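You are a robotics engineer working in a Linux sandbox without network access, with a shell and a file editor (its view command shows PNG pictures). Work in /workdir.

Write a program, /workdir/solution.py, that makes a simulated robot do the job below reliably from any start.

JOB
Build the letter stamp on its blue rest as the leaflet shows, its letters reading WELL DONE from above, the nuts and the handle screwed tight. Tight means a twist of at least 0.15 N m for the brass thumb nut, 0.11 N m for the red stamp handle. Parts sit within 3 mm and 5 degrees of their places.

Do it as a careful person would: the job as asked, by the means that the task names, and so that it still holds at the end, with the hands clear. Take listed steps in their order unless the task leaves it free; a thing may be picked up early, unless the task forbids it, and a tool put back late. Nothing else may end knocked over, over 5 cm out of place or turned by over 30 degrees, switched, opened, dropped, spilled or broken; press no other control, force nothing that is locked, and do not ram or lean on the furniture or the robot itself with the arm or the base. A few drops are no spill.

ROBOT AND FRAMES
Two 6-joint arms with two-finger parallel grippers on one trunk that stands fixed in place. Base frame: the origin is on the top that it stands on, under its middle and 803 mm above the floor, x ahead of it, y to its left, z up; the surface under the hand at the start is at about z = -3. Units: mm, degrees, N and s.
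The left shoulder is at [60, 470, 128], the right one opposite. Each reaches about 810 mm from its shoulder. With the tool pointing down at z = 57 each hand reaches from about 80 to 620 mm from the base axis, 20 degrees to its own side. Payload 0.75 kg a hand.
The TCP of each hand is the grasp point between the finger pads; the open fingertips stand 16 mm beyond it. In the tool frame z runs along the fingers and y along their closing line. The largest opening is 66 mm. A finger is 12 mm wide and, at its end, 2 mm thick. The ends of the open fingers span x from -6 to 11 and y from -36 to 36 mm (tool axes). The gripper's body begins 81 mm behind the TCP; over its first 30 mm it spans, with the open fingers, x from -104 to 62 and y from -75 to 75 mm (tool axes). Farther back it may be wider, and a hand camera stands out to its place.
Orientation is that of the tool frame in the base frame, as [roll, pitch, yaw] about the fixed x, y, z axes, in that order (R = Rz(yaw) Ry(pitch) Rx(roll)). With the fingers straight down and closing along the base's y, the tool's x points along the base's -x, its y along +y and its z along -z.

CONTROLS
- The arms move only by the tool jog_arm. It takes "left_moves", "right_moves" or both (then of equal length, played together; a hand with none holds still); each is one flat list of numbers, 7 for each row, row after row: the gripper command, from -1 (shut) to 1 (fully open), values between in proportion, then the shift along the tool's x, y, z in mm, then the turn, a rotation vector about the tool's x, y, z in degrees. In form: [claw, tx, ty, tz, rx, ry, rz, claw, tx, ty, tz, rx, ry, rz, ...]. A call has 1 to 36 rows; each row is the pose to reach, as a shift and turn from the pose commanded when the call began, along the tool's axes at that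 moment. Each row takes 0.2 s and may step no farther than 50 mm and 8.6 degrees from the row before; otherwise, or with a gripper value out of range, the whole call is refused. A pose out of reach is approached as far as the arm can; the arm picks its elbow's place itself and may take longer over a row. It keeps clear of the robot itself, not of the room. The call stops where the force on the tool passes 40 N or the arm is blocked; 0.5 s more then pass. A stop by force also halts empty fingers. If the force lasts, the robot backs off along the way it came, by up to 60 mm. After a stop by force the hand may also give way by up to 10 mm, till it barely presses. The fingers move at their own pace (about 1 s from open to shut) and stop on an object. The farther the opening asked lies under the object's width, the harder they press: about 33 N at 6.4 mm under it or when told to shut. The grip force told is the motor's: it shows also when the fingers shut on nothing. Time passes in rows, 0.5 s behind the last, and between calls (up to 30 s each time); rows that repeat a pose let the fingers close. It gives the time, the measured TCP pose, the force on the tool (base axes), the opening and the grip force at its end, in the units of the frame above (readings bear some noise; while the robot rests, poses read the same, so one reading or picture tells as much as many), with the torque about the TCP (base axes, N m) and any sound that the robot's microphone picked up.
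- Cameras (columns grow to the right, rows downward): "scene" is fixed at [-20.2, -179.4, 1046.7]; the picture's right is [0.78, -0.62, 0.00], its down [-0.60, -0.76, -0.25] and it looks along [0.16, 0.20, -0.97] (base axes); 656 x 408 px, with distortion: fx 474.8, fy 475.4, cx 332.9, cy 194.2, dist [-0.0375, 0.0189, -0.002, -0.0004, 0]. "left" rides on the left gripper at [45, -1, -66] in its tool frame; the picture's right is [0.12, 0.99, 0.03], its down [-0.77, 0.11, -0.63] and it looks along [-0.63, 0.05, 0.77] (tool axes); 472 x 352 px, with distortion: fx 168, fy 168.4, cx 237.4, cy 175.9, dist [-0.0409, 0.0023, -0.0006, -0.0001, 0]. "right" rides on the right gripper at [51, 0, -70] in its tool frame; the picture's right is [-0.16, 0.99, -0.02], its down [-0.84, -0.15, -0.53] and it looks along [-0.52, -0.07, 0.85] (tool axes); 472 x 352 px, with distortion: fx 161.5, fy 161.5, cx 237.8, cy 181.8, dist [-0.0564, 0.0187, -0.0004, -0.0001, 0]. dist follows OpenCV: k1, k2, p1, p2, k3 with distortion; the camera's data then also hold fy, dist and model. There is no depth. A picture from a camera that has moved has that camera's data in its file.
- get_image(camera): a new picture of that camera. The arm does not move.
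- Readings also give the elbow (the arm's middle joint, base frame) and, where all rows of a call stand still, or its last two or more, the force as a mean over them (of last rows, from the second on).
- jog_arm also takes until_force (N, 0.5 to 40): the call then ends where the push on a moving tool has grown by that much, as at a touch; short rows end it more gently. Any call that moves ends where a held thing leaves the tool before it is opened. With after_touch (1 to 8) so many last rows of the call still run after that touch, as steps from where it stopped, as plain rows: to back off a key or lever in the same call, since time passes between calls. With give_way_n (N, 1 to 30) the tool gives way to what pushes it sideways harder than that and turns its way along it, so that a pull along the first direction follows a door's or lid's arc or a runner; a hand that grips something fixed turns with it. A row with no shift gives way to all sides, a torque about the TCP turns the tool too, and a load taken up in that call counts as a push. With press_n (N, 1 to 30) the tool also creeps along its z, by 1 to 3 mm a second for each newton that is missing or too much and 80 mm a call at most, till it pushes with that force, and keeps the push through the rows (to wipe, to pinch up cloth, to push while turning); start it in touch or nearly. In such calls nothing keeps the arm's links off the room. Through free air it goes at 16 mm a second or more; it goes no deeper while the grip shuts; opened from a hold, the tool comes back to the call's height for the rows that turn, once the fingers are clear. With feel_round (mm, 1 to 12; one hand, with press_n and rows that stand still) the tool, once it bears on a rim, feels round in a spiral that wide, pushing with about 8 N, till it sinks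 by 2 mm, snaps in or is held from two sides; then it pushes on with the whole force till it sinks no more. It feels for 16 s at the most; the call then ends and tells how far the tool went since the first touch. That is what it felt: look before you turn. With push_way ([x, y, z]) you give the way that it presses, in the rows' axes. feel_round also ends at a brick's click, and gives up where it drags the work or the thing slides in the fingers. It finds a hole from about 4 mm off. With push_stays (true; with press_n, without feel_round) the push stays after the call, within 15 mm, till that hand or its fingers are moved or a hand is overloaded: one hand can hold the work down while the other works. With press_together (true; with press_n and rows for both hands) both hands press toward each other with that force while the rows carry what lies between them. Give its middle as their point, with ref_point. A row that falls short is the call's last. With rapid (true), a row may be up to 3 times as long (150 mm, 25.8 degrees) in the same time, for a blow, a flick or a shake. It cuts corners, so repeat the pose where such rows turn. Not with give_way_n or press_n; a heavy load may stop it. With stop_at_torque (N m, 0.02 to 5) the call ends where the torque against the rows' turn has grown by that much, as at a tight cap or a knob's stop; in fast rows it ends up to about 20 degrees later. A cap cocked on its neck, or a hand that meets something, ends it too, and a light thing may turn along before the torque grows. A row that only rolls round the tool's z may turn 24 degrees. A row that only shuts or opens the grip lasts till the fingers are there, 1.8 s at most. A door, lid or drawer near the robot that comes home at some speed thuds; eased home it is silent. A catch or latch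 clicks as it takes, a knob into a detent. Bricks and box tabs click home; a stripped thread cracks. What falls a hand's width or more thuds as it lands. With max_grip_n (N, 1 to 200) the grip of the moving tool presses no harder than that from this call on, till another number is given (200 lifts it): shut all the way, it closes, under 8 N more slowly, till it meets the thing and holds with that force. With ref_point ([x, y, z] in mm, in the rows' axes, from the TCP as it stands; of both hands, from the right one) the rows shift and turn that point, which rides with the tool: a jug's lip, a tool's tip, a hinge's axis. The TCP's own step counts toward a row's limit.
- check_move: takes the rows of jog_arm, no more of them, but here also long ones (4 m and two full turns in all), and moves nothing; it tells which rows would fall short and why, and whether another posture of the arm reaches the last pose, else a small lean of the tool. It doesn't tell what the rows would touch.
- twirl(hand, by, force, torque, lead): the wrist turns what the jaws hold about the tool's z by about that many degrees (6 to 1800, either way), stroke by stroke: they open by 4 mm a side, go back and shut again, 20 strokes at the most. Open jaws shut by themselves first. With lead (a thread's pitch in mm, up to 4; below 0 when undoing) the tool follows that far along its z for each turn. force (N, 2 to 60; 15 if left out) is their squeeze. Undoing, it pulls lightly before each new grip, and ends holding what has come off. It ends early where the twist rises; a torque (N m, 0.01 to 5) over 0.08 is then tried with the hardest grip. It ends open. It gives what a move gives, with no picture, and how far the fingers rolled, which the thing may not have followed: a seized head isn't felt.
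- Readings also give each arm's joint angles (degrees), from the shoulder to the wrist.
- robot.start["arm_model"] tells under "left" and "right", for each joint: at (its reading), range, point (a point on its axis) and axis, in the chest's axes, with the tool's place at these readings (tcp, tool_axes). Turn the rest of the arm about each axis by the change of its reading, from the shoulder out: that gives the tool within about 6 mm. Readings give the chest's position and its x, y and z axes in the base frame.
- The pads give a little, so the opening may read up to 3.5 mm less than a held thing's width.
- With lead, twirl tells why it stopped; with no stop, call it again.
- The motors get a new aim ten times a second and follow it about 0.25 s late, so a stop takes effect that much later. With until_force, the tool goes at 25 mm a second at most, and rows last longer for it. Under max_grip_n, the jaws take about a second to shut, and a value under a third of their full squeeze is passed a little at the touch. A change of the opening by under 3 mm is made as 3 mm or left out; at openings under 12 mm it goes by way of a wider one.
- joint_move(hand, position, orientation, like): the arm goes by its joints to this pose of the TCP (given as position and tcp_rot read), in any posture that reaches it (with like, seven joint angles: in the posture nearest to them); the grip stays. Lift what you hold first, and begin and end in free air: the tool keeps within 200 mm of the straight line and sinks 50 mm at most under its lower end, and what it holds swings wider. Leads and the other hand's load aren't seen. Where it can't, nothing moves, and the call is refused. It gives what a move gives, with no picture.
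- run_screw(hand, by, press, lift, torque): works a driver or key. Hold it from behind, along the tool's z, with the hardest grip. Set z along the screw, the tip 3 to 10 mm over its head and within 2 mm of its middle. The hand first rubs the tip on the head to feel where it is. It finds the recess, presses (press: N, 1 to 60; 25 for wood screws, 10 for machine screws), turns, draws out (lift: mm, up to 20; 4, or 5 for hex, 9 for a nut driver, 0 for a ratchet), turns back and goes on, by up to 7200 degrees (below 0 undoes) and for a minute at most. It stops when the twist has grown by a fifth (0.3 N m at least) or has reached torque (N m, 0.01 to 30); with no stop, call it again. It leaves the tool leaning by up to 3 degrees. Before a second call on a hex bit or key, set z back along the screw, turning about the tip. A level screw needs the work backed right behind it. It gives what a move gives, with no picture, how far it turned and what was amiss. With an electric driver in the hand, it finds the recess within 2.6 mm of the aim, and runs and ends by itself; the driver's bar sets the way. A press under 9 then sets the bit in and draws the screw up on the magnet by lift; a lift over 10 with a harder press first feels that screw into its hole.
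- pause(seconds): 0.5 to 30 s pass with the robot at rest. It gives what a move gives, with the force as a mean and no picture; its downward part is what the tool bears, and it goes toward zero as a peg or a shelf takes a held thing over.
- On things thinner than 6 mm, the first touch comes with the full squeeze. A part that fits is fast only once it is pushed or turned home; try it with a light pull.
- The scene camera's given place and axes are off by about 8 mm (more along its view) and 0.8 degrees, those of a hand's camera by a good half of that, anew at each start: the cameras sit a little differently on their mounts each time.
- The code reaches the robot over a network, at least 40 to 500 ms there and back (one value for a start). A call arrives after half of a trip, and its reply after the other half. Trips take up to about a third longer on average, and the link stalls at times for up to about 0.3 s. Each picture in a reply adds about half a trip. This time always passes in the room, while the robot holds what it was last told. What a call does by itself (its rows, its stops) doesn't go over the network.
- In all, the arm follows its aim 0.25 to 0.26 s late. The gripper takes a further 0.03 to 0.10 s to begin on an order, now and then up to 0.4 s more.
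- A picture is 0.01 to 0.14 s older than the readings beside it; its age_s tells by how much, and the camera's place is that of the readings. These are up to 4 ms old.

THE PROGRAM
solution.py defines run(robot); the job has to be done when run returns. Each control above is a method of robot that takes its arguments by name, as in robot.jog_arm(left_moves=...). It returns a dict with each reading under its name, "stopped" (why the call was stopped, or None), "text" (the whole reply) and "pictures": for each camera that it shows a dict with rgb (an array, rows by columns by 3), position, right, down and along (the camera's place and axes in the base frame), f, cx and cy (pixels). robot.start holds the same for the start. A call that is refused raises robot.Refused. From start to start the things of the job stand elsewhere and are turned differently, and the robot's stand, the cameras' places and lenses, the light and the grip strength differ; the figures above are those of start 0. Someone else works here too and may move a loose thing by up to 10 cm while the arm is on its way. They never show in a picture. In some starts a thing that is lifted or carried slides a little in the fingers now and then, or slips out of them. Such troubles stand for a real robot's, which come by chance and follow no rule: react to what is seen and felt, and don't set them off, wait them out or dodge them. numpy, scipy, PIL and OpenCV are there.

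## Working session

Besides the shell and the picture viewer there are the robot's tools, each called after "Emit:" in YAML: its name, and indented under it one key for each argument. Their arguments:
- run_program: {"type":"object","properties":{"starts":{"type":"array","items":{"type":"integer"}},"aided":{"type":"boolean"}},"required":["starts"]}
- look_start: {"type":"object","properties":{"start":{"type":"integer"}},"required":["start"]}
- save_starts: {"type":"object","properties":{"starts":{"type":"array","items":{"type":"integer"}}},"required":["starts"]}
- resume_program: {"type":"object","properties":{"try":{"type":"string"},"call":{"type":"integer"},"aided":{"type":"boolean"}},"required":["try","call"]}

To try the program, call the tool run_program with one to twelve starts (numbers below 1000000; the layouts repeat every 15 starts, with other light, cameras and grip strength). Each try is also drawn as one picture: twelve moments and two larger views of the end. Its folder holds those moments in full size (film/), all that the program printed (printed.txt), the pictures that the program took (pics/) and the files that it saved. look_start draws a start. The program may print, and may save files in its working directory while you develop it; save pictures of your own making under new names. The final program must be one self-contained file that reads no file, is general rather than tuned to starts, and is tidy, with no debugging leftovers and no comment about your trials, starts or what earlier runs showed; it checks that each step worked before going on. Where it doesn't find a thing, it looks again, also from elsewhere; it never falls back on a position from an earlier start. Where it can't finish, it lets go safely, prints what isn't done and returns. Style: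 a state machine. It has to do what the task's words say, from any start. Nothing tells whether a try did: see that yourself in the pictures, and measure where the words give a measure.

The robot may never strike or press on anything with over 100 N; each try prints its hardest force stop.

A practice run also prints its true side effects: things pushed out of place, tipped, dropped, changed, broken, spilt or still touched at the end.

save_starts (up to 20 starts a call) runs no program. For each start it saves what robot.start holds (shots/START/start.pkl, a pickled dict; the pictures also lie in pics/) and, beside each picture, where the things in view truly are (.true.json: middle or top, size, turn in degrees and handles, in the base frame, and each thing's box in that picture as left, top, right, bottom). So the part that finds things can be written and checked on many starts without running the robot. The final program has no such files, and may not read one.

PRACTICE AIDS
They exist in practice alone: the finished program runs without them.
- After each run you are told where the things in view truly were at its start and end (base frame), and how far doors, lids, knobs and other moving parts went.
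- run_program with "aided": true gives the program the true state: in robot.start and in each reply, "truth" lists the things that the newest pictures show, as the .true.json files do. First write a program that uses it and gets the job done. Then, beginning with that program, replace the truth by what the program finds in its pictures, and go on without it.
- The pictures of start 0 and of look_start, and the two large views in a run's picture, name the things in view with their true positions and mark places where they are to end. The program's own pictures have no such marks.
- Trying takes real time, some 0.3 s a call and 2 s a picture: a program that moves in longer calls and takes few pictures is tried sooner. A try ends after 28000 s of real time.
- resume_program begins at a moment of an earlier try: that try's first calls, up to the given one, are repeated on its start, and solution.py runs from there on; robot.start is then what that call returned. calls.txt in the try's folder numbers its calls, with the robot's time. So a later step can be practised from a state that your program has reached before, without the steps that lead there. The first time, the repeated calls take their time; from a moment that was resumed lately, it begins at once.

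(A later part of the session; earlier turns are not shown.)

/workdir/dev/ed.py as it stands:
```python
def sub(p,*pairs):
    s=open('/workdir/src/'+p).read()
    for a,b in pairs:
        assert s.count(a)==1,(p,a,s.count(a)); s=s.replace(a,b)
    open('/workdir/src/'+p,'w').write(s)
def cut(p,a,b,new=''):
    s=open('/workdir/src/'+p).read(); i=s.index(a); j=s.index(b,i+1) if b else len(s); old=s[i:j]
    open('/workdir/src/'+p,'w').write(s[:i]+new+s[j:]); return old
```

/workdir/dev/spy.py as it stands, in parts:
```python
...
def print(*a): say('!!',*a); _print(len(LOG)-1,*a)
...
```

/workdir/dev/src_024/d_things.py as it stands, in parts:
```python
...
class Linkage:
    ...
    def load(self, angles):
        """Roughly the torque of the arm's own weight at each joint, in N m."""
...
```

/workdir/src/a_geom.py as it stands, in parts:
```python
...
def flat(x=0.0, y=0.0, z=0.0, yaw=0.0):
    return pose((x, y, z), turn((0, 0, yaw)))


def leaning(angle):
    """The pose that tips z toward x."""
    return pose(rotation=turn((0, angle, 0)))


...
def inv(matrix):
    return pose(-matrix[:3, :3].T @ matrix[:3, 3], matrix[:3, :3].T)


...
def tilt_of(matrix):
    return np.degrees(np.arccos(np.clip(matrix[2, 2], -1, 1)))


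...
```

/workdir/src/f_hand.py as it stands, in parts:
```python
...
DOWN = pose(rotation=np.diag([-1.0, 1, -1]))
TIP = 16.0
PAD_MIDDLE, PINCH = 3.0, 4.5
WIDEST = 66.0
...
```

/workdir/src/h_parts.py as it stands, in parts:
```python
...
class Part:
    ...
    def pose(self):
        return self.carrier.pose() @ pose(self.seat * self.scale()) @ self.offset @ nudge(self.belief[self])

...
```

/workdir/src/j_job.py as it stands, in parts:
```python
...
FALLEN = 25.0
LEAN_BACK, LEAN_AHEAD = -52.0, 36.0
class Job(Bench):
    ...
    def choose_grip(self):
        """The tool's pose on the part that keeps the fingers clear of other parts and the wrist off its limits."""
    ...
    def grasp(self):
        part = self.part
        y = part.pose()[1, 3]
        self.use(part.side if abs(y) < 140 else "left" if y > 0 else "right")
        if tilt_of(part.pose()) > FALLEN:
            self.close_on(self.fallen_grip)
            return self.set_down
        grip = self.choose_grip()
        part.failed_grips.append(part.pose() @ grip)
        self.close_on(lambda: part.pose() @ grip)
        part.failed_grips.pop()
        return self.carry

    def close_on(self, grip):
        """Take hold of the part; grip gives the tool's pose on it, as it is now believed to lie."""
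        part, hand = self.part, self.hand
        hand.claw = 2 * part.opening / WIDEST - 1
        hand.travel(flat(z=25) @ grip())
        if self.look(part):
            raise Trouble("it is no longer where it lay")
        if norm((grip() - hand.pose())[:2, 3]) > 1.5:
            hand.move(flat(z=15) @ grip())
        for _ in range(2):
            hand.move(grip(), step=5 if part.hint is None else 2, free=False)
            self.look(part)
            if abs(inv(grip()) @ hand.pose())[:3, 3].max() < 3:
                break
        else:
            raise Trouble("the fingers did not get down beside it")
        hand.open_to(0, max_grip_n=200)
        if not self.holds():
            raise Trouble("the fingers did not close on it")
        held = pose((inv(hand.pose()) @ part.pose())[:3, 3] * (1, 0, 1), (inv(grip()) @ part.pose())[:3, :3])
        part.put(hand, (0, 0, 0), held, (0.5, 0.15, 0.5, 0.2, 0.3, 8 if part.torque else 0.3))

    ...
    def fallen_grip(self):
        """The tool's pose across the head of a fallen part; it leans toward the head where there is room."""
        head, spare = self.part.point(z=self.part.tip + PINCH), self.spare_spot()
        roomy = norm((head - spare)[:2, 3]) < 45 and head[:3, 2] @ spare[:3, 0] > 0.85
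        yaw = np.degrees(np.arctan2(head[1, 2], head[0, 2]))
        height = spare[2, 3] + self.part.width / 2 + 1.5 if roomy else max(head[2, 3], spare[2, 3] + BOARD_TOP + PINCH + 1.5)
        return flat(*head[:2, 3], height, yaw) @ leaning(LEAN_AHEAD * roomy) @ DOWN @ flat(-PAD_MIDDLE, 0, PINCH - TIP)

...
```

```bash
cd /workdir && cat dev/xa.py dev/build.py dev/spy.py; ls runs/028_start23 runs/028_start23/pics | head -60; ls shots/* | head; python - <<'E'
import json,glob
for f in sorted(glob.glob('/workdir/shots/8/pics/*scene*.true.json')):
    for t in json.load(open(f)) if isinstance(json.load(open(f)),list) else json.load(open(f)).get('things',[]): print(t)
E
```

```text
# whole job with deliberate drops
PLAN={}; rng=np.random.default_rng(5)
_carry=Job.carry
def carry(j):
    p=j.part; h=j.hand; k=j.steps.index(p)
    if k in DROP and k not in PLAN:
        PLAN[k]=1; h.lift(25,step=12); share=DROP[k]
        if share>=0:
            g=h.pose(); g[:2,3]+=share*(p.target()[:2,3]-g[:2,3])+(4,1); g[2,3]=TRAVEL_HEIGHT; h.travel(g)
        else: h.move(flat(4,1)@h.pose())
        h.open_to(p.opening); raise Trouble('dropped')
    return _carry(j)
Job.carry=carry
def _sd(j): _print(len(LOG)-1,'set down',j.part.name,'tilt %.0f'%tilt_of(j.part.pose()))
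wrapm(Job,'set_down',None,_sd)
DROP={2:.55,3:.9,4:.6,5:0,9:.3,10:.5,11:.9,12:.45}
import sys,glob
s=''.join(open(f).read() for f in sorted(glob.glob('/workdir/src/[a-z]_*.py')))
for f in sys.argv[1:]:
    if ':' in f: s+='\nRESUME=%r\n'%glob.glob('/workdir/runs/%s*/state%s.pkl'%tuple(f.split(':')))[0]
    else: s+='\n\n'+open('/workdir/dev/'+f+'.py').read()
open('/workdir/solution.py','w').write(s); compile(s,'s','exec'); print(len(s.splitlines()),'lines')
import pickle,traceback,time as _time
np.set_printoptions(suppress=True,precision=1,linewidth=200)
WALL=[0,0];LOG=[];TXT=[''];J=[None];TRUTH=[[]]
def say(*a): TXT.append(' '.join(str(x) for x in a))
def add(*a): TXT[-1]+=' '+' '.join(str(x) for x in a)
def fm(v,p=1): return '('+' '.join('%.*f'%(p,x) for x in v)+')'
class Spy:
    def __init__(s,robot): s.r=robot; s.start=robot.start; s.Refused=robot.Refused; LOG.append(('start',{},robot.start))
    def __getattr__(s,n):
        def f(**k):
            t=_time.time(); r=getattr(s.r,n)(**k); q=dict(r); WALL[n=='get_image']+=_time.time()-t
            if n!='get_image': q.pop('pictures',0)
            else:
                q['pictures']={c:dict(p,rgb=cv2.imencode('.png',np.asarray(p['rgb'],np.uint8))[1]) for c,p in r['pictures'].items()}; TRUTH[0]=r.get('truth',[])
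            LOG.append((n,k,q))
            x={a[:30]:str(r[a])[:80] for a in r if not a.startswith(('stopped in','stops so','left_','right_','chest','clock','text','pictures','truth')) and 'joints allow' not in a and r[a]}
            if x: say('   #',len(LOG)-1,x)
            return r
        return f
def wrapm(cls,name,after=None,before=None):
    old=getattr(cls,name)
    def new(s,*a,**k):
        if before: before(s,*a,**k)
        r=old(s,*a,**k)
        if after: after(s,r,*a,**k)
        return r
    new.__name__=name; setattr(cls,name,new)
FITS=[]
def _fit(f,r,view,thing):
    if f.count and (thing.name!='fingers' or f.support<.6 or f.surprise>3): add('%s:%d/%.2f/%.1f'%(thing.name[-1] if 'letter' in thing.name else thing.name[:2],f.count,f.support,f.surprise)+('m%.1f'%f.marks if f.marks<.6 else ''))
    if f.count: FITS.append((len(LOG)-1,thing.name,np.float16(f.edges.pixels),np.float16(f.weights/f.edges.trust)))
wrapm(Fit,'__init__',_fit)
def _look(j,r,*p):
    o=j.part
    if r: add('MISSING',[x.name for x in r])
    if o.carrier is j.hand: add('hand',fm(six_of(inv(j.hand.pose()@DOWN)@o.pose())[:3]),'%.1f'%tilt_of(inv(j.hand.pose()@DOWN)@o.pose()))
    if o.known and o.base and o.base.known and norm(o.off_place())<60: add('off',fm(o.off_place()))
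wrapm(Bench,'look',_look,lambda j,*p:say(' look',len(LOG)))
wrapm(Hand,'move',lambda h,r,*g,**k:say('  go',len(LOG)-1,h.side[0],fm(h.pose()[:3,3],0),'err',fm(h.pose()[:3,3]-g[-1][:3,3]),'%.1f'%norm(turn_of(inv(g[-1])@h.pose())),'F',fm(h.reply[h.side+'_ft_force'],0),'j7 %.0f'%h.angles[5]))
for _n in('twist','swing'): wrapm(Hand,_n,lambda h,r,by,*a,**k:say('  twist',len(LOG)-1,'%.0f'%by,'j7 %.1f'%h.angles[5],'M %.2f lag %.1f'%(h.torque(),six_of(inv(h.read)@h.aim)[5]),'w',h.opening,'F',fm(h.reply[h.side+'_ft_force'],0),fm(h.pose()[:3,3]-J[0].part.target()[:3,3])))
wrapm(Hand,'open_to',lambda h,r,w,**k:say('  claw',len(LOG)-1,'%.0f'%w,h.opening,h.reply[h.side+'_grasp_force']))
wrapm(Bench,'guesses',lambda j,r,p,*a,**k:add('| guess',*['%.2f@%d,%d'%(g[0],*g[1][:2,3]) for g in r[:3]]))
wrapm(Bench,'find',lambda j,r,p:say('FOUND',p.name,fm(p.pose()[:3,3]),'%.0f'%yaw_of(p.pose()),'tilt %.0f'%tilt_of(p.pose())),lambda j,p:say('FIND',p.name))
for _n in('get_bearings','grasp','carry','seat','screw','tighten','push_home','make_room','centre','check_letters','check_stamp','release','recover','finish','stand_up','inspect','set_down'):
    if hasattr(Job,_n): wrapm(Job,_n,None,lambda j,_n=_n:say(_n.upper(),j.part.name,'t=%.0f'%(j.hand or j.hands['left']).reply['clock'],'s=%.3f'%j.part.scale()))
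_print=print
def print(*a): say('!!',*a); _print(len(LOG)-1,*a)
RESUME=None; FIRST='choose'
class Pk(pickle.Pickler):
    def persistent_id(s,o):
        if isinstance(o,Spy): return 'robot'
        if isinstance(o,View): return 'none'
        if isinstance(o,type) and o.__module__==Job.__module__: return o.__name__
def _snap(j):
    if SNAP: Pk(open(SNAP+'/state%d.pkl'%(len(LOG)-1),'wb')).dump(j); say('SNAP',len(LOG)-1)
SNAP='.'; wrapm(Job,'choose',None,_snap)
def begin(spy):
    if RESUME:
        class Un(pickle.Unpickler):
            def persistent_load(s,n): return spy if n=='robot' else None if n=='none' else globals()[n]
        J[0]=Un(open(RESUME,'rb')).load(); LOG.extend([('skip',{},{})]*int(RESUME.split('state')[-1][:-4]))
        fresh=Rest(Belief())
        for b in J[0].blocks: b.shape=block_shape(b.letter)
        for p in J[0].parts:
            for k,v in fresh.__dict__.items(): p.__dict__.setdefault(k,v)
        J[0].run(getattr(J[0],FIRST))
    else: J[0]=Job(spy); J[0].run(J[0].get_bearings)
def run(robot):
    t0=_time.time()
    try: begin(Spy(robot))
    except BaseException: say(traceback.format_exc()); _print(traceback.format_exc()[-500:])
    finally:
        _print('calls',len(LOG),'pics',sum(x[0]=='get_image' for x in LOG),fm(WALL,0),'real %.0f cpu %.0f'%(_time.time()-t0,_time.process_time()))
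        pickle.dump(LOG,open('log.pkl','wb')); pickle.dump(FITS,open('fits.pkl','wb')); open('say.txt','w').write('\n'.join(TXT)+'\n')
runs/028_start23:
calls.txt
film
film.png
fits.pkl
log.pkl
pics
printed.txt
say.txt
solution.py
state141.pkl
state173.pkl
state190.pkl
state208.pkl
state225.pkl
state243.pkl
state262.pkl

runs/028_start23/pics:
176_left.json
176_left.png
179_left.json
179_left.png
181_left.json
181_left.png
183_left.json
183_left.png
185_left.json
185_left.png
187_left.json
187_left.png
190_left.json
190_left.png
192_left.json
192_left.png
194_left.json
194_left.png
196_left.json
196_left.png
200_left.json
200_left.png
201_left.json
201_left.png
203_left.json
203_left.png
205_left.json
205_left.png
208_left.json
208_left.png
213_left.json
213_left.png
215_left.json
215_left.png
218_left.json
218_left.png
219_left.json
219_left.png
222_left.json
222_left.png
224_left.json
shots/0:
pics
start.pkl

shots/1:
pics
start.pkl

shots/10:
pics
{'name': 'blue stamp rest', 'centre': [190.0, 16.0, 4.0], 'size': [170.0, 82.0, 20.0], 'yaw': -70.0, 'tilt': 0, 'foot_top_z': [-6.0, 14.0], 'box': [266, 162, 346, 207]}
{'name': 'white letter frame', 'centre': [69.0, -238.0, 28.0], 'size': [139.0, 54.0, 36.0], 'yaw': 105.0, 'tilt': 0, 'foot_top_z': [10.0, 46.0], 'box': [375, 244, 443, 274]}
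{'name': 'red letter block', 'centre': [16.0, 183.0, 14.0], 'size': [17.0, 17.0, 24.0], 'yaw': 85.0, 'tilt': 0, 'foot_top_z': [2.0, 26.0], 'box': [208, 239, 219, 249]}
{'name': 'yellow letter block', 'centre': [75.0, 327.0, 14.0], 'size': [17.0, 17.0, 24.0], 'yaw': -6.0, 'tilt': 0, 'foot_top_z': [2.0, 26.0], 'box': [151, 200, 162, 209]}
{'name': 'green letter block', 'centre': [72.0, 290.0, 14.0], 'size': [17.0, 17.0, 24.0], 'yaw': 177.0, 'tilt': 0, 'foot_top_z': [2.0, 26.0], 'box': [167, 204, 178, 214]}
{'name': 'green letter block', 'centre': [62.0, 179.0, 14.0], 'size': [17.0, 17.0, 24.0], 'yaw': -10.0, 'tilt': 0, 'foot_top_z': [2.0, 26.0], 'box': [215, 219, 226, 229]}
{'name': 'blue letter block', 'centre': [69.0, 253.0, 14.0], 'size': [17.0, 17.0, 24.0], 'yaw': 85.0, 'tilt': 0, 'foot_top_z': [2.0, 26.0], 'box': [183, 209, 194, 219]}
{'name': 'orange letter block', 'centre': [65.0, 216.0, 14.0], 'size': [17.0, 17.0, 24.0], 'yaw': -179.0, 'tilt': 0, 'foot_top_z': [2.0, 26.0], 'box': [199, 214, 209, 224]}
{'name': 'purple letter block', 'centre': [29.0, 331.0, 14.0], 'size': [17.0, 17.0, 24.0], 'yaw': -2.0, 'tilt': 0, 'foot_top_z': [2.0, 26.0], 'box': [144, 220, 155, 229]}
{'name': 'yellow letter block', 'centre': [23.0, 257.0, 14.0], 'size': [17.0, 17.0, 24.0], 'yaw': -9.0, 'tilt': 0, 'foot_top_z': [2.0, 26.0], 'box': [175, 229, 186, 240]}
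{'name': 'brown back plate', 'centre': [141.0, -213.0, 18.0], 'size': [139.0, 52.0, 16.0], 'yaw': 107.0, 'tilt': 0, 'foot_top_z': [10.0, 26.0], 'box': [370, 209, 437, 239]}
{'name': 'brass thumb nut', 'centre': [-3.0, -200.0, 7.0], 'size': [22.0, 21.0, 12.0], 'yaw': 52.0, 'tilt': 0, 'foot_top_z': [1.0, 13.0], 'box': [380, 283, 391, 294]}
{'name': 'brass thumb nut', 'centre': [36.0, -317.0, 7.0], 'size': [22.0, 21.0, 12.0], 'yaw': -167.0, 'tilt': 0, 'foot_top_z': [1.0, 13.0], 'box': [437, 276, 448, 286]}
{'name': 'red stamp handle', 'centre': [12.0, -254.0, 21.0], 'size': [31.0, 31.0, 41.0], 'yaw': -16.0, 'tilt': 0, 'foot_top_z': [1.0, 42.0], 'box': [406, 279, 421, 294]}
{'name': 'pink stamp', 'centre': [398.0, -571.0, 13.0], 'size': [24.0, 24.0, 32.0], 'yaw': -69.0, 'tilt': 180, 'foot_top_z': [-3.0, 29.0], 'box': [571, 139, 586, 151]}
{'name': 'cream stamp', 'centre': [367.0, -576.0, 13.0], 'size': [24.0, 24.0, 32.0], 'yaw': 117.0, 'tilt': 180, 'foot_top_z': [-3.0, 29.0], 'box': [572, 152, 587, 165]}
```

```bash
cd /workdir && cat dev/h1.py | head -30; OMP_NUM_THREADS=1 python dev/h1.py 028_start23 "letter W" 90 3 3 165 167 169 171 184 186 2>&1 | tail -3
```

```text
import pickle,glob,cv2,numpy as np,sys
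# h1.py run name half zoom cols idx...
d=glob.glob('/workdir/runs/%s*'%sys.argv[1])[0]; L=pickle.load(open(d+'/log.pkl','rb')); F=pickle.load(open(d+'/fits.pkl','rb'))
ims=[]; h,z,cols=map(int,sys.argv[3:6])
for t in sys.argv[6:]:
    i=int(t.rstrip('r')); n,k,r=L[i]; p=r['pictures'][k['camera']]; a=cv2.imdecode(p['rgb'],1)[...,::-1].astype(float)
    f=[f for f in F if f[0]==i and sys.argv[2] in f[1]][-1]; P=f[2].astype(float); c=np.int32(P.mean(0))
    a=np.pad(a,((h,h),(h,h),(0,0)))[c[1]:c[1]+2*h,c[0]:c[0]+2*h]
    im=cv2.resize((255*np.clip(a/np.percentile(a,99),0,1)**.7).astype(np.uint8),None,fx=z,fy=z,interpolation=cv2.INTER_CUBIC)
    if t[-1]!='r':
        for u,w in zip(P-c+h,f[3]): cv2.circle(im,tuple(int(x) for x in np.rint((u+.5)*z-.5)),1,(0,255,0) if w>.3 else (255,0,255),-1)
    cv2.putText(im,t,(4,14),0,.5,(255,255,255),1); ims.append(im)
cv2.imwrite('/workdir/v/a.png',np.vstack([np.hstack(ims[i:i+cols]) for i in range(0,len(ims),cols)]))
```

View /workdir/v/a.png

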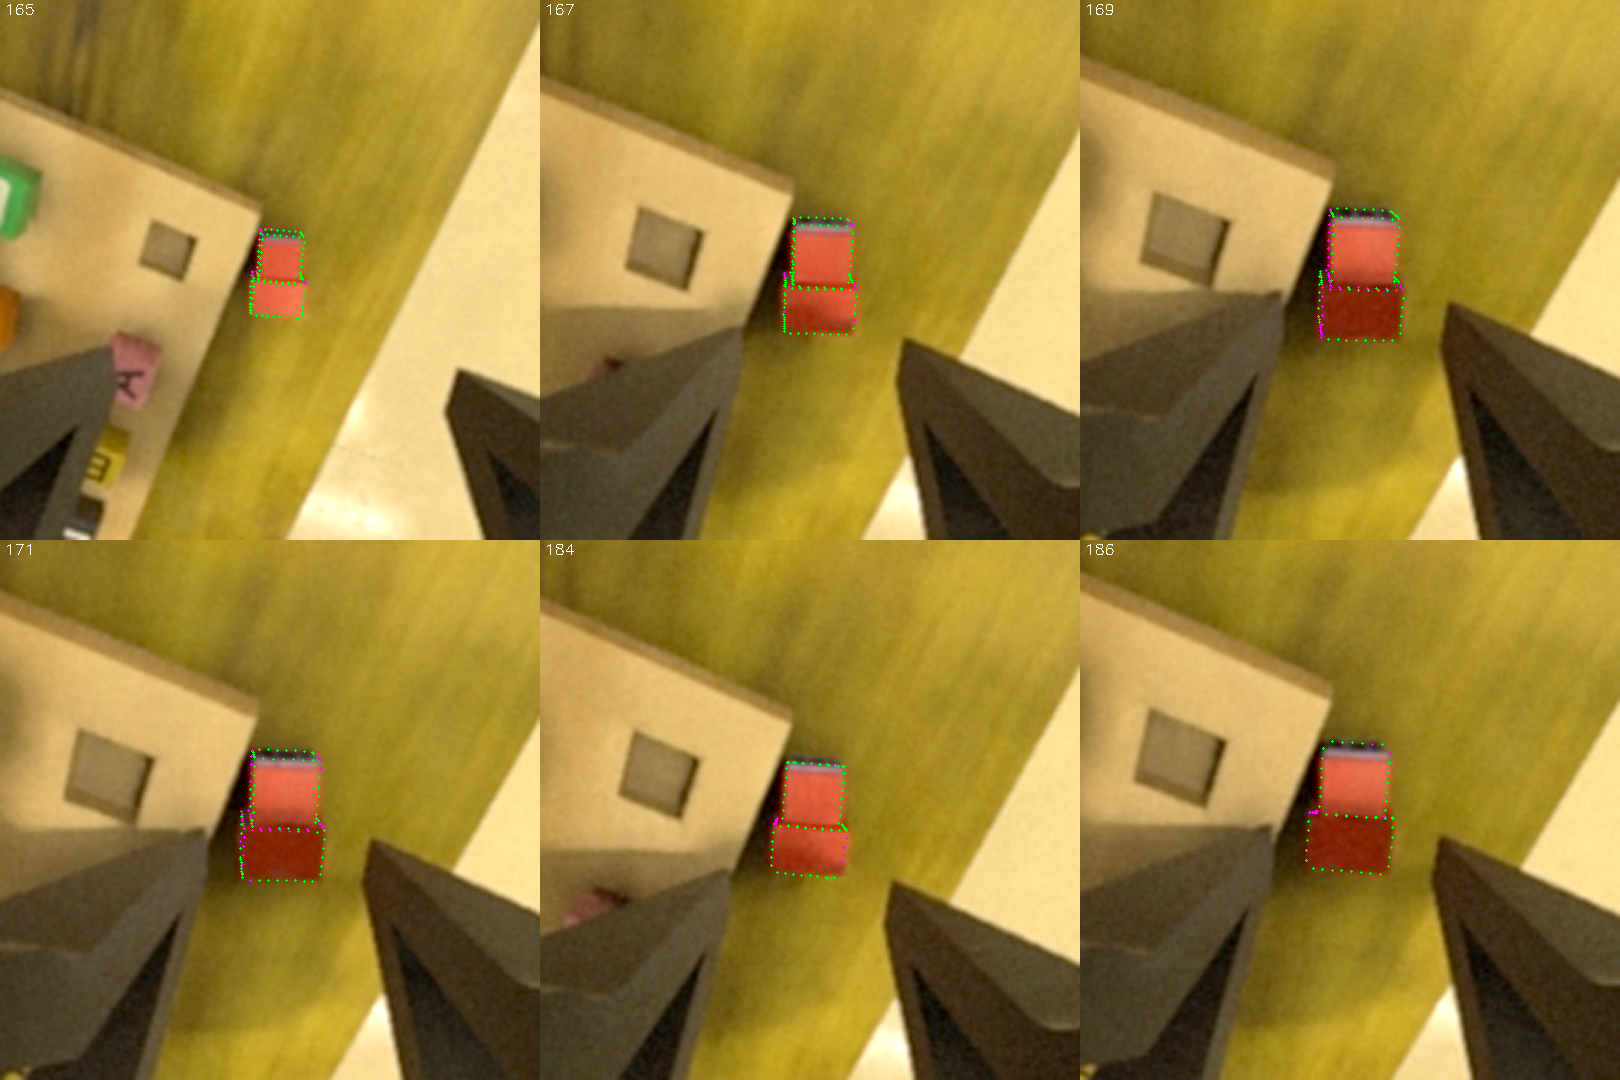

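```bash
cd /workdir && python - <<'E'
exec(open('/workdir/dev/ed.py').read())
sub('j_job.py',
("""        if tilt_of(part.pose()) > FALLEN:
            self.close_on(self.fallen_grip)
            return self.set_down
        grip = self.choose_grip()
        part.failed_grips.append(part.pose() @ grip)
        self.close_on(lambda: part.pose() @ grip)
        part.failed_grips.pop()
        return self.carry

    def close_on(self, grip):
        \"\"\"Take hold of the part; grip gives the tool's pose on it, as it is now believed to lie.\"\"\"
        part, hand = self.part, self.hand
        hand.claw = 2 * part.opening / WIDEST - 1
""","""        if tilt_of(part.pose()) > FALLEN:
            self.close_on(self.fallen_grip, part.width + 8)
            return self.set_down
        grip = self.choose_grip()
        self.close_on(lambda: part.pose() @ grip, part.opening)
        return self.carry

    def close_on(self, grip, opening):
        \"\"\"Take hold of the part; grip gives the tool's pose on it, as it is now believed to lie.\"\"\"
        part, hand = self.part, self.hand
        part.failed_grips.append(grip())
        hand.claw = 2 * min(opening / WIDEST, 1) - 1
"""),
("""        held = pose((inv(hand.pose()) @ part.pose())[:3, 3] * (1, 0, 1)""","""        part.failed_grips.pop()
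        held = pose((inv(hand.pose()) @ part.pose())[:3, 3] * (1, 0, 1)"""),
("""        return flat(*head[:2, 3], height, yaw) @ leaning(LEAN_AHEAD * roomy) @ DOWN @ flat(-PAD_MIDDLE, 0, PINCH - TIP)""",
"""        aside = 3 * ((self.part.troubles + 1) % 3 - 1) * (not roomy)
        return flat(*head[:2, 3], height, yaw) @ leaning(LEAN_AHEAD * roomy) @ DOWN @ flat(-PAD_MIDDLE, aside, PINCH - TIP)"""))
E
python dev/build.py spy xa 027:141
```

```text
1801 lines
```

Emit:
resume_program:
  try: "027_start23"
  call: 141
  aided: true

```text
start 23: the program ran to its end; ended at 1161 s after 346 calls; force stops 0; side effects: none; picture: runs/029_start23/film.png
truly, at the start (base frame, mm): blue stamp rest middle [190.0, 16.0, 4.0], turned -70.0 degrees; white letter frame middle [69.0, -238.0, 28.0], turned 105.0 degrees; red letter block middle [16.0, 183.0, 14.0], turned 85.0 degrees; yellow letter block middle [75.0, 327.0, 14.0], turned -6.0 degrees; green letter block middle [72.0, 290.0, 14.0], turned 177.0 degrees; green letter block middle [62.0, 179.0, 14.0], turned -10.0 degrees; blue letter block middle [69.0, 253.0, 14.0], turned 85.0 degrees; orange letter block middle [65.0, 216.0, 14.0], turned -179.0 degrees; purple letter block middle [29.0, 331.0, 14.0], turned -2.0 degrees; yellow letter block middle [23.0, 257.0, 14.0], turned -9.0 degrees; brown back plate middle [141.0, -213.0, 18.0], turned 107.0 degrees; brass thumb nut middle [-3.0, -200.0, 7.0], turned 52.0 degrees; brass thumb nut middle [36.0, -317.0, 7.0], turned -167.0 degrees; red stamp handle middle [12.0, -254.0, 21.0], turned -16.0 degrees; letter stamp leaflet middle [501.0, -6.0, 124.0], turned -88.0 degrees; desk lamp middle [471.0, 595.0, 221.0], turned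 -89.0 degrees
truly, at the end (base frame, mm): blue stamp rest middle [190.0, 16.0, 4.0], turned -70.0 degrees; white letter frame middle [190.0, 15.0, 27.0], turned 110.0 degrees; red letter block middle [195.0, 48.0, 17.0], turned -70.0 degrees; yellow letter block middle [75.0, 326.0, 14.0], turned -6.0 degrees; green letter block middle [72.0, 290.0, 14.0], turned 177.0 degrees; green letter block middle [63.0, 179.0, 14.0], turned -10.0 degrees; blue letter block middle [69.0, 253.0, 14.0], turned 85.0 degrees; orange letter block middle [66.0, 216.0, 14.0], turned -178.0 degrees; purple letter block middle [29.0, 330.0, 14.0], turned -1.0 degrees; yellow letter block middle [132.0, 154.0, 2.0], turned -26.0 degrees; brown back plate middle [136.0, -206.0, 18.0], turned 111.0 degrees; brass thumb nut middle [-8.0, -198.0, 10.0], turned 58.0 degrees; brass thumb nut middle [37.0, -314.0, 7.0], turned -166.0 degrees; red stamp handle middle [11.0, -251.0, 21.0], turned -15.0 degrees; blank white sheet middle [285.0, 341.0, -6.0], its own corners [[204.0, 440.0, -4.0], [219.0, 231.0, -3.0], [366.0, 242.0, -6.0], [351.0, 451.0, -6.0]], 100% lying open; stamped sheet middle [316.0, -332.0, -6.0], its own corners [[218.0, -226.0, -4.0], [213.0, -438.0, -6.0], [418.0, -440.0, -3.0], [417.0, -225.0, -6.0]], 100% lying open
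truly, parts that move: red ink pad lid turns from 0 (shut) to 178 (open) degrees: -0 at the start, -0 to -0 on the way, -0 at the end
171 set down letter W tilt 83
190 set down letter W tilt 77
232 letter E: the left hand fell short
261 letter E: dropped
331 letter E: it is no longer where it lay
364 letter E: it is no longer where it lay
404 letter E: it is no longer where it lay
421 letter E: the fingers did not close on it
442 letter E: it is no longer where it lay
484 letter E: the fingers did not get down beside it
487 Not done: letter E, letter L, letter L, letter D, letter O, letter N, letter E, plate, nut, nut, handle.
calls 488 pics 150 (631 72) real 920 cpu 216
```

```bash
cd /workdir && grep -n "" runs/029_start23/say.txt | sed -n '30,330p' | cut -d: -f2- | cut -c1-170 | awk 'NR>=88' | head -190
```

```text
   # 238 {'left hand out of reach, approa': "row 21 (row 21: the arm would meet the robot's body; short by 6.0 mm and 0.0 deg"}
   # 239 {'left hand out of reach, approa': "row 6 (row 6: the arm would meet the robot's body; short by 12.0 mm and 1.0 degr"}
  go 240 l (185 376 95) err (1.3 0.7 -0.5) 0.1 F (2 -1 1) j7 85
 look 241 | guess 0.23@191,358 0.23@171,352 0.21@192,352 E:87/0.29/3.5m0.1 E:85/0.22/2.4m0.2 E:88/0.34/4.3m0.2 E:104/0.32/4.9 E:57/0.27/3.3 E:86/0.27/4.3 E:57/0.22/2.4 E:
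  go 242 l (202 384 95) err (0.3 0.2 0.3) 0.3 F (-2 2 -1) j7 135
 look 243
 look 244 E:62/0.24/2.7 E:80/0.30/4.2 MISSING ['letter E']
  go 245 l (110 241 130) err (0.1 -0.3 -0.0) 0.2 F (-1 4 -1) j7 127
 look 246 | guess 0.46@20,257 0.27@101,241 0.27@142,328
  go 247 l (30 270 96) err (-0.2 0.3 0.5) 0.3 F (0 -2 0) j7 148
 look 248 | guess 0.51@22,257 0.20@10,257 0.16@19,245 E:70/0.83/1.4
  go 250 l (18 271 95) err (0.3 0.1 -0.3) 0.5 F (1 0 -1) j7 -154
 look 251
 look 252 E:70/0.89/1.7
FOUND letter E (21.0 255.9 3.0) -8 tilt 0
GRASP letter E t=560 s=0.960
  go 254 l (25 256 59) err (1.2 0.3 -0.1) 0.3 F (0 -0 2) j7 90
 look 255 E:100/0.76/2.0
  go 256 l (24 255 36) err (0.1 -0.5 0.6) 0.2 F (0 -1 1) j7 90
 look 257 E:103/0.71/2.5
  claw 258 0 15.6 33.2
  go 259 l (24 254 60) err (0.0 -0.5 -0.3) 0.4 F (0 0 -2) j7 90
  go 260 l (126 132 109) err (0.5 0.9 0.6) 0.1 F (-1 4 -1) j7 70
  claw 261 31 30.4 0.1
!! letter E: dropped
RECOVER letter E t=588 s=0.960
  claw 262 30 30.4 0.0
  go 263 l (126 132 109) err (0.0 0.0 0.0) 0.0 F (-1 1 -1) j7 70
SNAP 263
FIND letter E
  go 264 l (133 122 130) err (0.5 0.6 0.0) 0.1 F (-2 4 -1) j7 27
 look 265 | guess 0.44@128,155 0.22@212,211 0.22@70,36
  go 266 l (138 143 95) err (-0.3 -0.4 0.0) 0.3 F (1 -5 1) j7 25
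 look 267 | guess 0.41@130,155 0.21@143,148 0.20@137,137 E:88/0.33/3.4m0.2 E:92/0.20/1.7m0.1 E:81/0.18/2.1m0.1
  go 268 l (109 219 130) err (-0.2 0.3 -0.3) 0.2 F (0 -4 0) j7 28
 look 269 | guess 0.42@126,161 0.26@117,171 0.26@177,345
  go 270 l (127 160 94) err (-0.2 0.2 -0.5) 0.2 F (-1 4 0) j7 27
 look 271 | guess 0.41@126,158 0.21@136,168 0.20@111,146 E:50/0.39/3.8m0.1 E:66/0.14/2.9m0.1 E:85/0.18/2.0m0.2
  go 272 l (187 335 96) err (0.3 0.7 1.0) 0.2 F (2 -2 -0) j7 -5
 look 273 | guess 0.24@190,353 0.24@190,359 0.22@188,368 E:82/0.18/4.1m0.1 E:93/0.32/3.9m0.1 E:95/0.21/3.5m0.1 E:85/0.23/2.5 E:68/0.19/2.2 E:92/0.28/4.5 E:63/0.17/3.0 E:7
  go 274 l (223 200 95) err (0.3 0.5 0.2) 0.2 F (-2 4 -0) j7 8
 look 275 | guess 0.25@232,221 0.22@237,221 0.17@237,202 E:94/0.34/1.7m0.1 E:91/0.20/3.5m0.1 E:67/0.18/1.1m0.1 E:89/0.19/3.1 E:85/0.19/3.2 E:90/0.41/3.3 E:84/0.15/2.8 E:7
  go 276 l (119 38 94) err (-0.2 0.4 -1.2) 0.1 F (-0 4 0) j7 31
 look 277 | guess 0.22@68,29 0.22@68,23 0.18@47,52 E:94/0.21/2.5m0.1 E:70/0.20/1.2m0.1 E:95/0.22/2.9m0.2 E:48/0.26/3.4 E:84/0.11/2.7 E:84/0.22/2.0 E:84/0.20/1.8 E:65/0.16
  go 278 l (194 218 131) err (-0.4 -0.5 0.6) 0.2 F (2 -4 0) j7 11
 look 279 | guess 0.47@134,162 0.26@245,226 0.25@143,173
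  go 280 l (254 214 95) err (-0.9 -0.5 0.2) 0.2 F (-3 3 -1) j7 2
 look 281 | guess 0.21@256,224 0.19@244,224 0.18@262,227 E:60/0.22/2.2m0.1 E:70/0.19/3.0m0.1 E:54/0.21/3.1m0.1 E:103/0.35/3.5 E:88/0.29/3.8 E:63/0.17/2.6 E:103/0.35/4.6 E
  go 282 l (261 242 95) err (0.7 -1.0 -0.3) 0.3 F (2 -3 -0) j7 52
 look 283
 look 284 E:57/0.42/3.5 E:57/0.35/3.1 MISSING ['letter E']
  go 285 l (153 161 95) err (-0.1 -0.1 -0.0) 0.4 F (-1 3 -1) j7 23
 look 286 | guess 0.41@134,157 0.19@149,185 0.18@153,183 E:72/0.31/1.6m0.1 E:77/0.22/5.5m0.2 E:91/0.15/1.7m0.2
  go 287 l (145 -11 130) err (0.0 0.5 0.0) 0.2 F (-1 6 -1) j7 29
 look 288 | guess 0.25@203,90 0.24@201,-68 0.23@73,16
  go 289 l (213 78 94) err (-0.1 -0.1 -0.8) 0.3 F (4 -6 -0) j7 18
 look 290 | guess 0.27@221,78 0.20@215,93 0.20@211,107 E:43/0.22/4.1m0.1 E:78/0.31/5.2m0.3 E:95/0.22/2.5m0.2 E:75/0.29/3.7 E:62/0.44/3.3 E:100/0.45/4.9 E:64/0.32/3.5 E:29
  go 291 l (212 -79 94) err (0.2 1.1 -1.0) 0.2 F (-2 9 -2) j7 24
 look 292 | guess 0.24@226,-69 0.22@220,-66 0.20@194,-80 E:63/0.16/1.7m0.1 E:52/0.21/4.9m0.2 E:53/0.26/4.3m0.1 E:65/0.24/3.0 E:33/0.35/3.4 E:25/0.34/4.4 E:57/0.23/3.8 E:7
  go 293 l (125 7 95) err (-0.2 -0.2 -0.2) 0.1 F (0 -7 -0) j7 31
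 look 294 | guess 0.22@70,18 0.20@70,24 0.20@70,8 E:83/0.24/2.7m0.1 E:82/0.21/2.1m0.1 E:78/0.16/1.3m0.1 E:82/0.30/4.7 E:84/0.21/0.7 E:54/0.21/3.0 E:85/0.21/1.6 E:49/0.30/
  go 295 l (25 218 130) err (0.2 -0.7 0.4) 0.1 F (0 -3 0) j7 47
 look 296 | guess 0.50@75,325 0.44@122,161 0.30@78,335
  go 297 l (84 314 95) err (-1.2 0.3 -0.0) 0.1 F (-0 -3 0) j7 30
 look 298 | guess 0.53@75,324 0.29@82,323 0.24@95,350 E:70/0.88/3.0
   # 299 {'left hand out of reach, approa': "row 11 (row 11: the arm would meet the robot's body; short by 1.0 mm and 4.0 deg"}
   # 300 {'left hand out of reach, approa': "row 19 (row 19: the arm would meet the robot's body; short by 7.0 mm and 0.0 deg"}
  go 301 l (192 -10 124) err (-2.8 1.9 -5.8) 0.8 F (-1 1 1) j7 24
 look 302 | guess 0.29@251,-18 0.25@312,-45 0.24@244,-24
  go 303 l (262 -30 95) err (1.1 0.2 -0.1) 0.2 F (-2 7 -2) j7 17
 look 304 | guess 0.19@248,-2 0.19@269,-24 0.18@245,5 E:69/0.23/4.9m0.2 E:61/0.19/4.2m0.1 E:85/0.26/5.4m0.2 E:53/0.39/3.8 E:74/0.25/3.3 E:78/0.25/3.9 E:45/0.46/4.3 E:72/0
  go 305 l (243 -29 96) err (0.9 0.7 1.0) 0.2 F (3 -7 1) j7 74
 look 306
 look 307 E:65/0.30/2.2 E:47/0.43/2.9 MISSING ['letter E']
  go 308 l (280 218 130) err (0.3 -0.0 -0.4) 0.1 F (3 -4 0) j7 -2
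 look 309 | guess 0.44@143,164 0.26@354,344 0.25@354,335
  go 310 l (366 334 96) err (1.3 0.5 0.6) 0.3 F (-2 2 1) j7 -27
 look 311 | guess 0.25@366,359 0.23@367,347 0.22@368,332 E:88/0.21/2.9m0.1 E:74/0.14/2.1m0.1 E:63/0.24/3.7m0.1 E:84/0.17/2.0 E:84/0.25/2.7 E:84/0.26/3.9 E:59/0.29/1.4 E:5
  go 312 l (279 -11 129) err (-0.8 0.5 -1.0) 0.1 F (-4 7 -2) j7 15
 look 313 | guess 0.27@342,-40 0.26@337,-45 0.24@338,28
  go 314 l (348 16 95) err (0.6 -1.2 0.3) 0.2 F (-0 2 1) j7 7
 look 315 | guess 0.25@360,34 0.24@344,36 0.23@354,41 E:64/0.29/1.7m0.2 E:88/0.19/2.3m0.2 E:88/0.23/1.1m0.3
  go 316 l (280 310 135) err (-0.1 0.4 0.2) 0.1 F (3 -2 -0) j7 35
  go 317 r (110 -242 131) err (0.3 -0.4 0.6) 0.2 F (0 -4 -2) j7 125
 look 318 | guess 0.38@39,-326 0.37@34,-327 0.32@28,-326
   # 319 {'right hand out of reach, appro': "row 9 (row 9: the arm would meet the robot's body; short by 4.0 mm and 0.0 degre"}
   # 320 {'right hand out of reach, appro': "row 1 (row 1: the arm would meet the robot's body; short by 5.0 mm and 0.0 degre"}
  go 321 r (195 -243 127) err (-0.0 -1.5 -3.1) 0.5 F (-2 -3 -1) j7 107
 look 322 | guess 0.28@268,-209 0.27@197,-242 0.27@219,-209
  go 323 r (279 -220 96) err (0.8 0.3 0.5) 0.2 F (-1 -1 0) j7 96
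 look 324 | guess 0.25@284,-206 0.21@265,-205 0.18@249,-206 E:102/0.22/2.2m0.1 E:83/0.29/2.0m0.2 E:87/0.25/0.5m0.1 E:78/0.40/3.3 E:75/0.21/4.5 E:50/0.33/2.5 E:62/0.22/1.1
  go 325 r (207 -253 95) err (0.0 0.4 -0.0) 0.3 F (2 2 -0) j7 103
 look 326 | guess 0.26@199,-266 0.25@199,-242 0.25@199,-251 E:103/0.27/2.5m0.1 E:91/0.26/2.4m0.1 E:99/0.26/4.0m0.2 E:69/0.33/3.1m0.4 E:95/0.27/2.7m0.2 E:106/0.27/3.6m0.1 
  go 327 r (209 -262 95) err (-0.4 -1.0 0.4) 0.4 F (2 2 -0) j7 47
 look 328
 look 329 E:63/0.14/1.6 E:108/0.48/4.2
FOUND letter E (195.4 -263.5 6.4) 70 tilt 74
GRASP letter E t=759 s=0.960
  go 330 r (218 -267 49) err (0.3 -0.7 0.7) 0.2 F (-0 1 1) j7 50
 look 331 E:98/0.44/3.5 E:96/0.40/2.9 MISSING ['letter E']
!! letter E: it is no longer where it lay
RECOVER letter E t=763 s=0.960
  claw 332 25 24.6 0.0
  go 333 r (217 -268 109) err (-0.8 -0.1 1.1) 0.3 F (-1 -1 -2) j7 50
SNAP 333
FIND letter E
  go 334 r (211 -264 130) err (0.7 -0.6 0.1) 0.4 F (2 3 0) j7 51
 look 335 | guess 0.31@193,-377 0.31@193,-385 0.30@289,-220
  go 336 r (209 -377 95) err (0.3 0.1 0.1) 0.2 F (2 1 0) j7 28
 look 337 | guess 0.28@191,-401 0.27@190,-393 0.23@178,-396 E:108/0.23/3.0m0.1 E:88/0.27/2.8m0.2 E:74/0.24/3.4m0.1 E:103/0.27/1.9m0.1 E:102/0.24/3.1m0.2 E:112/0.35/0.8m0.
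  go 338 r (305 -221 95) err (-0.3 -0.9 -0.5) 0.1 F (-3 -4 -1) j7 42
 look 339 | guess 0.27@283,-211 0.24@265,-212 0.22@314,-213 E:88/0.25/2.4m0.1 E:76/0.28/3.8m0.1 E:103/0.22/2.2m0.1 E:63/0.24/2.8 E:72/0.17/3.2 E:84/0.21/2.3 E:78/0.26/3.7
  go 340 r (199 -230 129) err (-0.6 -0.1 -0.7) 0.2 F (3 2 0) j7 57
 look 341 | guess 0.32@268,-213 0.30@159,-153 0.28@314,-185
  go 342 r (283 -214 95) err (-0.5 -0.4 -0.0) 0.2 F (-2 -2 -0) j7 46
 look 343 | guess 0.28@279,-211 0.21@261,-211 0.19@248,-212 E:87/0.18/1.4m0.1 E:96/0.25/2.7m0.1 E:76/0.32/2.7m0.3 E:80/0.30/2.6 E:62/0.38/6.2 E:72/0.33/3.0 E:84/0.19/2.6 
  go 344 r (301 -225 95) err (0.5 0.3 -0.3) 0.2 F (-1 -2 -1) j7 -13
 look 345
 look 346 E:83/0.38/4.8 E:73/0.26/5.1 MISSING ['letter E']
  go 347 r (175 -154 95) err (0.6 -0.5 0.2) 0.1 F (-2 -2 0) j7 67
 look 348 | guess 0.30@165,-146 0.27@156,-139 0.26@165,-167 E:78/0.21/2.5m0.2 E:78/0.24/2.1m0.0 E:97/0.17/2.2m0.1 E:68/0.16/1.9 E:57/0.22/2.5 E:59/0.26/3.7 E:76/0.13/1.4 
  go 349 r (143 -132 95) err (-0.7 0.5 -0.2) 0.1 F (-2 -2 0) j7 19
 look 350
 look 351 E:39/0.35/3.1 E:50/0.31/1.6 MISSING ['letter E']
  go 352 r (329 -186 95) err (-1.0 -0.6 -0.1) 0.4 F (-3 -3 -0) j7 44
 look 353 | guess 0.28@336,-182 0.25@334,-176 0.25@290,-205 E:93/0.24/1.9m0.2 E:91/0.20/1.1m0.1 E:73/0.22/2.1m0.0
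  go 354 r (284 -230 130) err (-0.7 0.3 -0.0) 0.5 F (3 3 -0) j7 44
 look 355 | guess 0.32@330,-188 0.30@380,-215 0.29@369,-214
  go 356 r (345 -189 95) err (-0.3 -0.6 -0.1) 0.2 F (-2 -3 0) j7 41
 look 357 | guess 0.27@339,-180 0.23@352,-206 0.23@336,-164 E:86/0.18/1.1m0.1 E:93/0.21/2.1m0.1 E:101/0.23/2.4m0.2
  go 358 r (395 -216 95) err (0.2 -0.0 -0.2) 0.2 F (-4 -2 -1) j7 34
 look 359 | guess 0.30@393,-212 0.22@361,-212 0.21@391,-197 E:102/0.24/3.0m0.2 E:87/0.22/1.2m0.1 E:114/0.17/3.9m0.1 E:97/0.23/2.8m0.0 E:92/0.20/1.9m0.1 E:92/0.21/2.1m0.2 
  go 360 r (418 -200 95) err (-0.2 -0.3 -0.2) 0.4 F (-3 -2 0) j7 -21
 look 361
 look 362 E:76/0.33/3.9 E:74/0.57/4.1
FOUND letter E (413.2 -209.2 31.2) -171 tilt 157
GRASP letter E t=837 s=0.960
  go 363 r (423 -204 52) err (-0.5 1.9 2.0) 0.4 F (-2 -0 5) j7 15
 look 364 E:72/0.18/2.2 E:55/0.39/7.6 MISSING ['letter E']
!! letter E: it is no longer where it lay
RECOVER letter E t=842 s=0.960
  claw 365 25 24.6 0.1
  go 366 r (423 -204 109) err (0.0 -0.2 0.6) 0.3 F (-1 0 -3) j7 15
SNAP 366
FIND letter E
  go 367 r (422 -198 129) err (-0.8 -0.2 -0.7) 0.2 F (-3 -3 -1) j7 -16
 look 368 | guess 0.36@482,-226 0.35@485,-241 0.32@477,-225
  go 369 r (492 -212 97) err (-0.6 2.9 1.9) 1.0 F (-6 -3 1) j7 -23
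 look 370 | guess 0.31@497,-232 0.31@494,-242 0.31@493,-233 E:93/0.22/3.6m0.2 E:113/0.21/3.1m0.2 E:93/0.30/3.7m0.2 E:94/0.29/4.4m0.2 E:71/0.22/3.9m0.1 E:75/0.23/4.3m0.2 E
  go 371 r (504 -199 95) err (2.2 -4.9 0.2) 0.9 F (-5 -4 0) j7 -76
 look 372
 look 373 E:95/0.26/1.3m0.0 E:59/0.25/1.0 MISSING ['letter E']
  go 374 r (495 -230 95) err (-0.2 -0.2 0.1) 0.1 F (6 3 -0) j7 -24
 look 375 | guess 0.32@495,-248 0.32@498,-221 0.30@480,-257 E:119/0.24/3.9m0.2 E:102/0.20/2.2m0.2 E:70/0.20/1.5m0.2
  go 376 r (280 -218 129) err (0.3 0.1 -1.1) 0.1 F (4 4 0) j7 -4
 look 377 | guess 0.31@331,-188 0.30@348,-185 0.30@329,-197
  go 378 r (341 -178 95) err (-0.0 -0.6 -0.2) 0.3 F (-2 -3 1) j7 -7
 look 379 | guess 0.28@341,-189 0.25@340,-164 0.24@339,-176 E:80/0.26/1.7m0.2 E:91/0.18/0.8m0.1 E:99/0.21/3.8m0.2
  go 380 r (358 -175 95) err (0.1 -0.8 -0.1) 0.0 F (-3 -3 -1) j7 -8
 look 381 | guess 0.26@344,-189 0.26@342,-185 0.23@350,-188 E:84/0.20/3.6m0.2 E:100/0.24/0.9m0.2 E:79/0.21/2.6m0.2
  go 382 r (195 -218 130) err (0.1 0.0 0.1) 0.2 F (2 3 1) j7 9
 look 383 | guess 0.28@310,-153 0.27@284,-147 0.27@268,-217
  go 384 r (320 -142 95) err (0.4 -0.4 0.2) 0.1 F (-2 -3 -0) j7 -1
 look 385 | guess 0.25@334,-176 0.24@335,-158 0.24@334,-140 E:100/0.20/2.1m0.1 E:91/0.23/1.8m0.2 E:116/0.17/1.6m0.2
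  go 386 r (294 -136 95) err (0.1 0.3 0.3) 0.2 F (4 4 -1) j7 2
 look 387 | guess 0.24@298,-134 0.18@293,-149 0.18@304,-147 E:119/0.15/2.0m0.1 E:115/0.16/1.2m0.2 E:102/0.16/0.6m0.1
  go 388 r (278 -205 96) err (-0.3 0.6 0.7) 0.3 F (3 3 -0) j7 -2
 look 389 | guess 0.24@275,-215 0.23@280,-216 0.21@292,-215 E:81/0.16/2.7m0.1 E:79/0.16/4.0m0.1 E:90/0.17/4.4m0.1 E:74/0.21/3.3 E:64/0.18/1.8 E:81/0.37/4.4 E:80/0.24/3.4 
  go 390 r (279 -310 135) err (-0.8 -0.1 0.0) 0.3 F (3 2 1) j7 33
  go 391 l (280 11 129) err (-0.1 -0.2 -0.7) 0.1 F (-2 6 -2) j7 114
 look 392 | guess 0.25@342,-39 0.24@338,-57 0.24@339,-49
  go 393 l (352 -27 95) err (0.0 1.2 0.3) 0.2 F (-3 6 -3) j7 109
 look 394 | guess 0.26@352,-60 0.23@353,-47 0.23@353,-53 E:70/0.18/2.4m0.2 E:66/0.19/2.3m0.1 E:73/0.21/2.1m0.2
  go 395 l (280 310 135) err (0.0 -0.0 0.2) 0.1 F (3 -2 0) j7 35
  go 396 r (110 -218 130) err (0.4 1.0 0.1) 0.2 F (-0 -2 -2) j7 26
 look 397 | guess 0.33@3,-201 0.29@182,-279 0.28@182,-288
  go 398 r (13 -190 96) err (-0.1 -0.2 0.6) 0.3 F (1 -3 -0) j7 47
 look 399 | guess 0.27@-2,-200 0.16@-9,-192 0.15@-14,-192 E:22/0.43/2.7 E:84/0.29/2.5m0.1 E:86/0.19/1.7m0.1 E:74/0.31/2.1m0.2 E:59/0.37/2.0m0.5 E:113/0.33/2.1m0.2 E:104/0
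  go 400 r (-2 -175 96) err (-0.1 -0.6 0.8) 0.3 F (0 -3 -1) j7 -5
 look 401
 look 402 E:45/0.48/3.7 E:80/0.34/1.4
FOUND letter E (2.0 -187.0 16.3) -73 tilt 142
GRASP letter E t=934 s=0.960
  go 403 r (-14 -190 46) err (-0.7 0.9 0.5) 0.6 F (0 1 1) j7 -82
 look 404 E:58/0.40/3.0 E:53/0.29/2.7 MISSING ['letter E']
!! letter E: it is no longer where it lay
RECOVER letter E t=940 s=0.960
  claw 405 24 24.2 0.0
  go 406 r (-14 -191 108) err (-0.3 -0.3 -0.2) 0.1 F (-1 0 -2) j7 -82
SNAP 406
```

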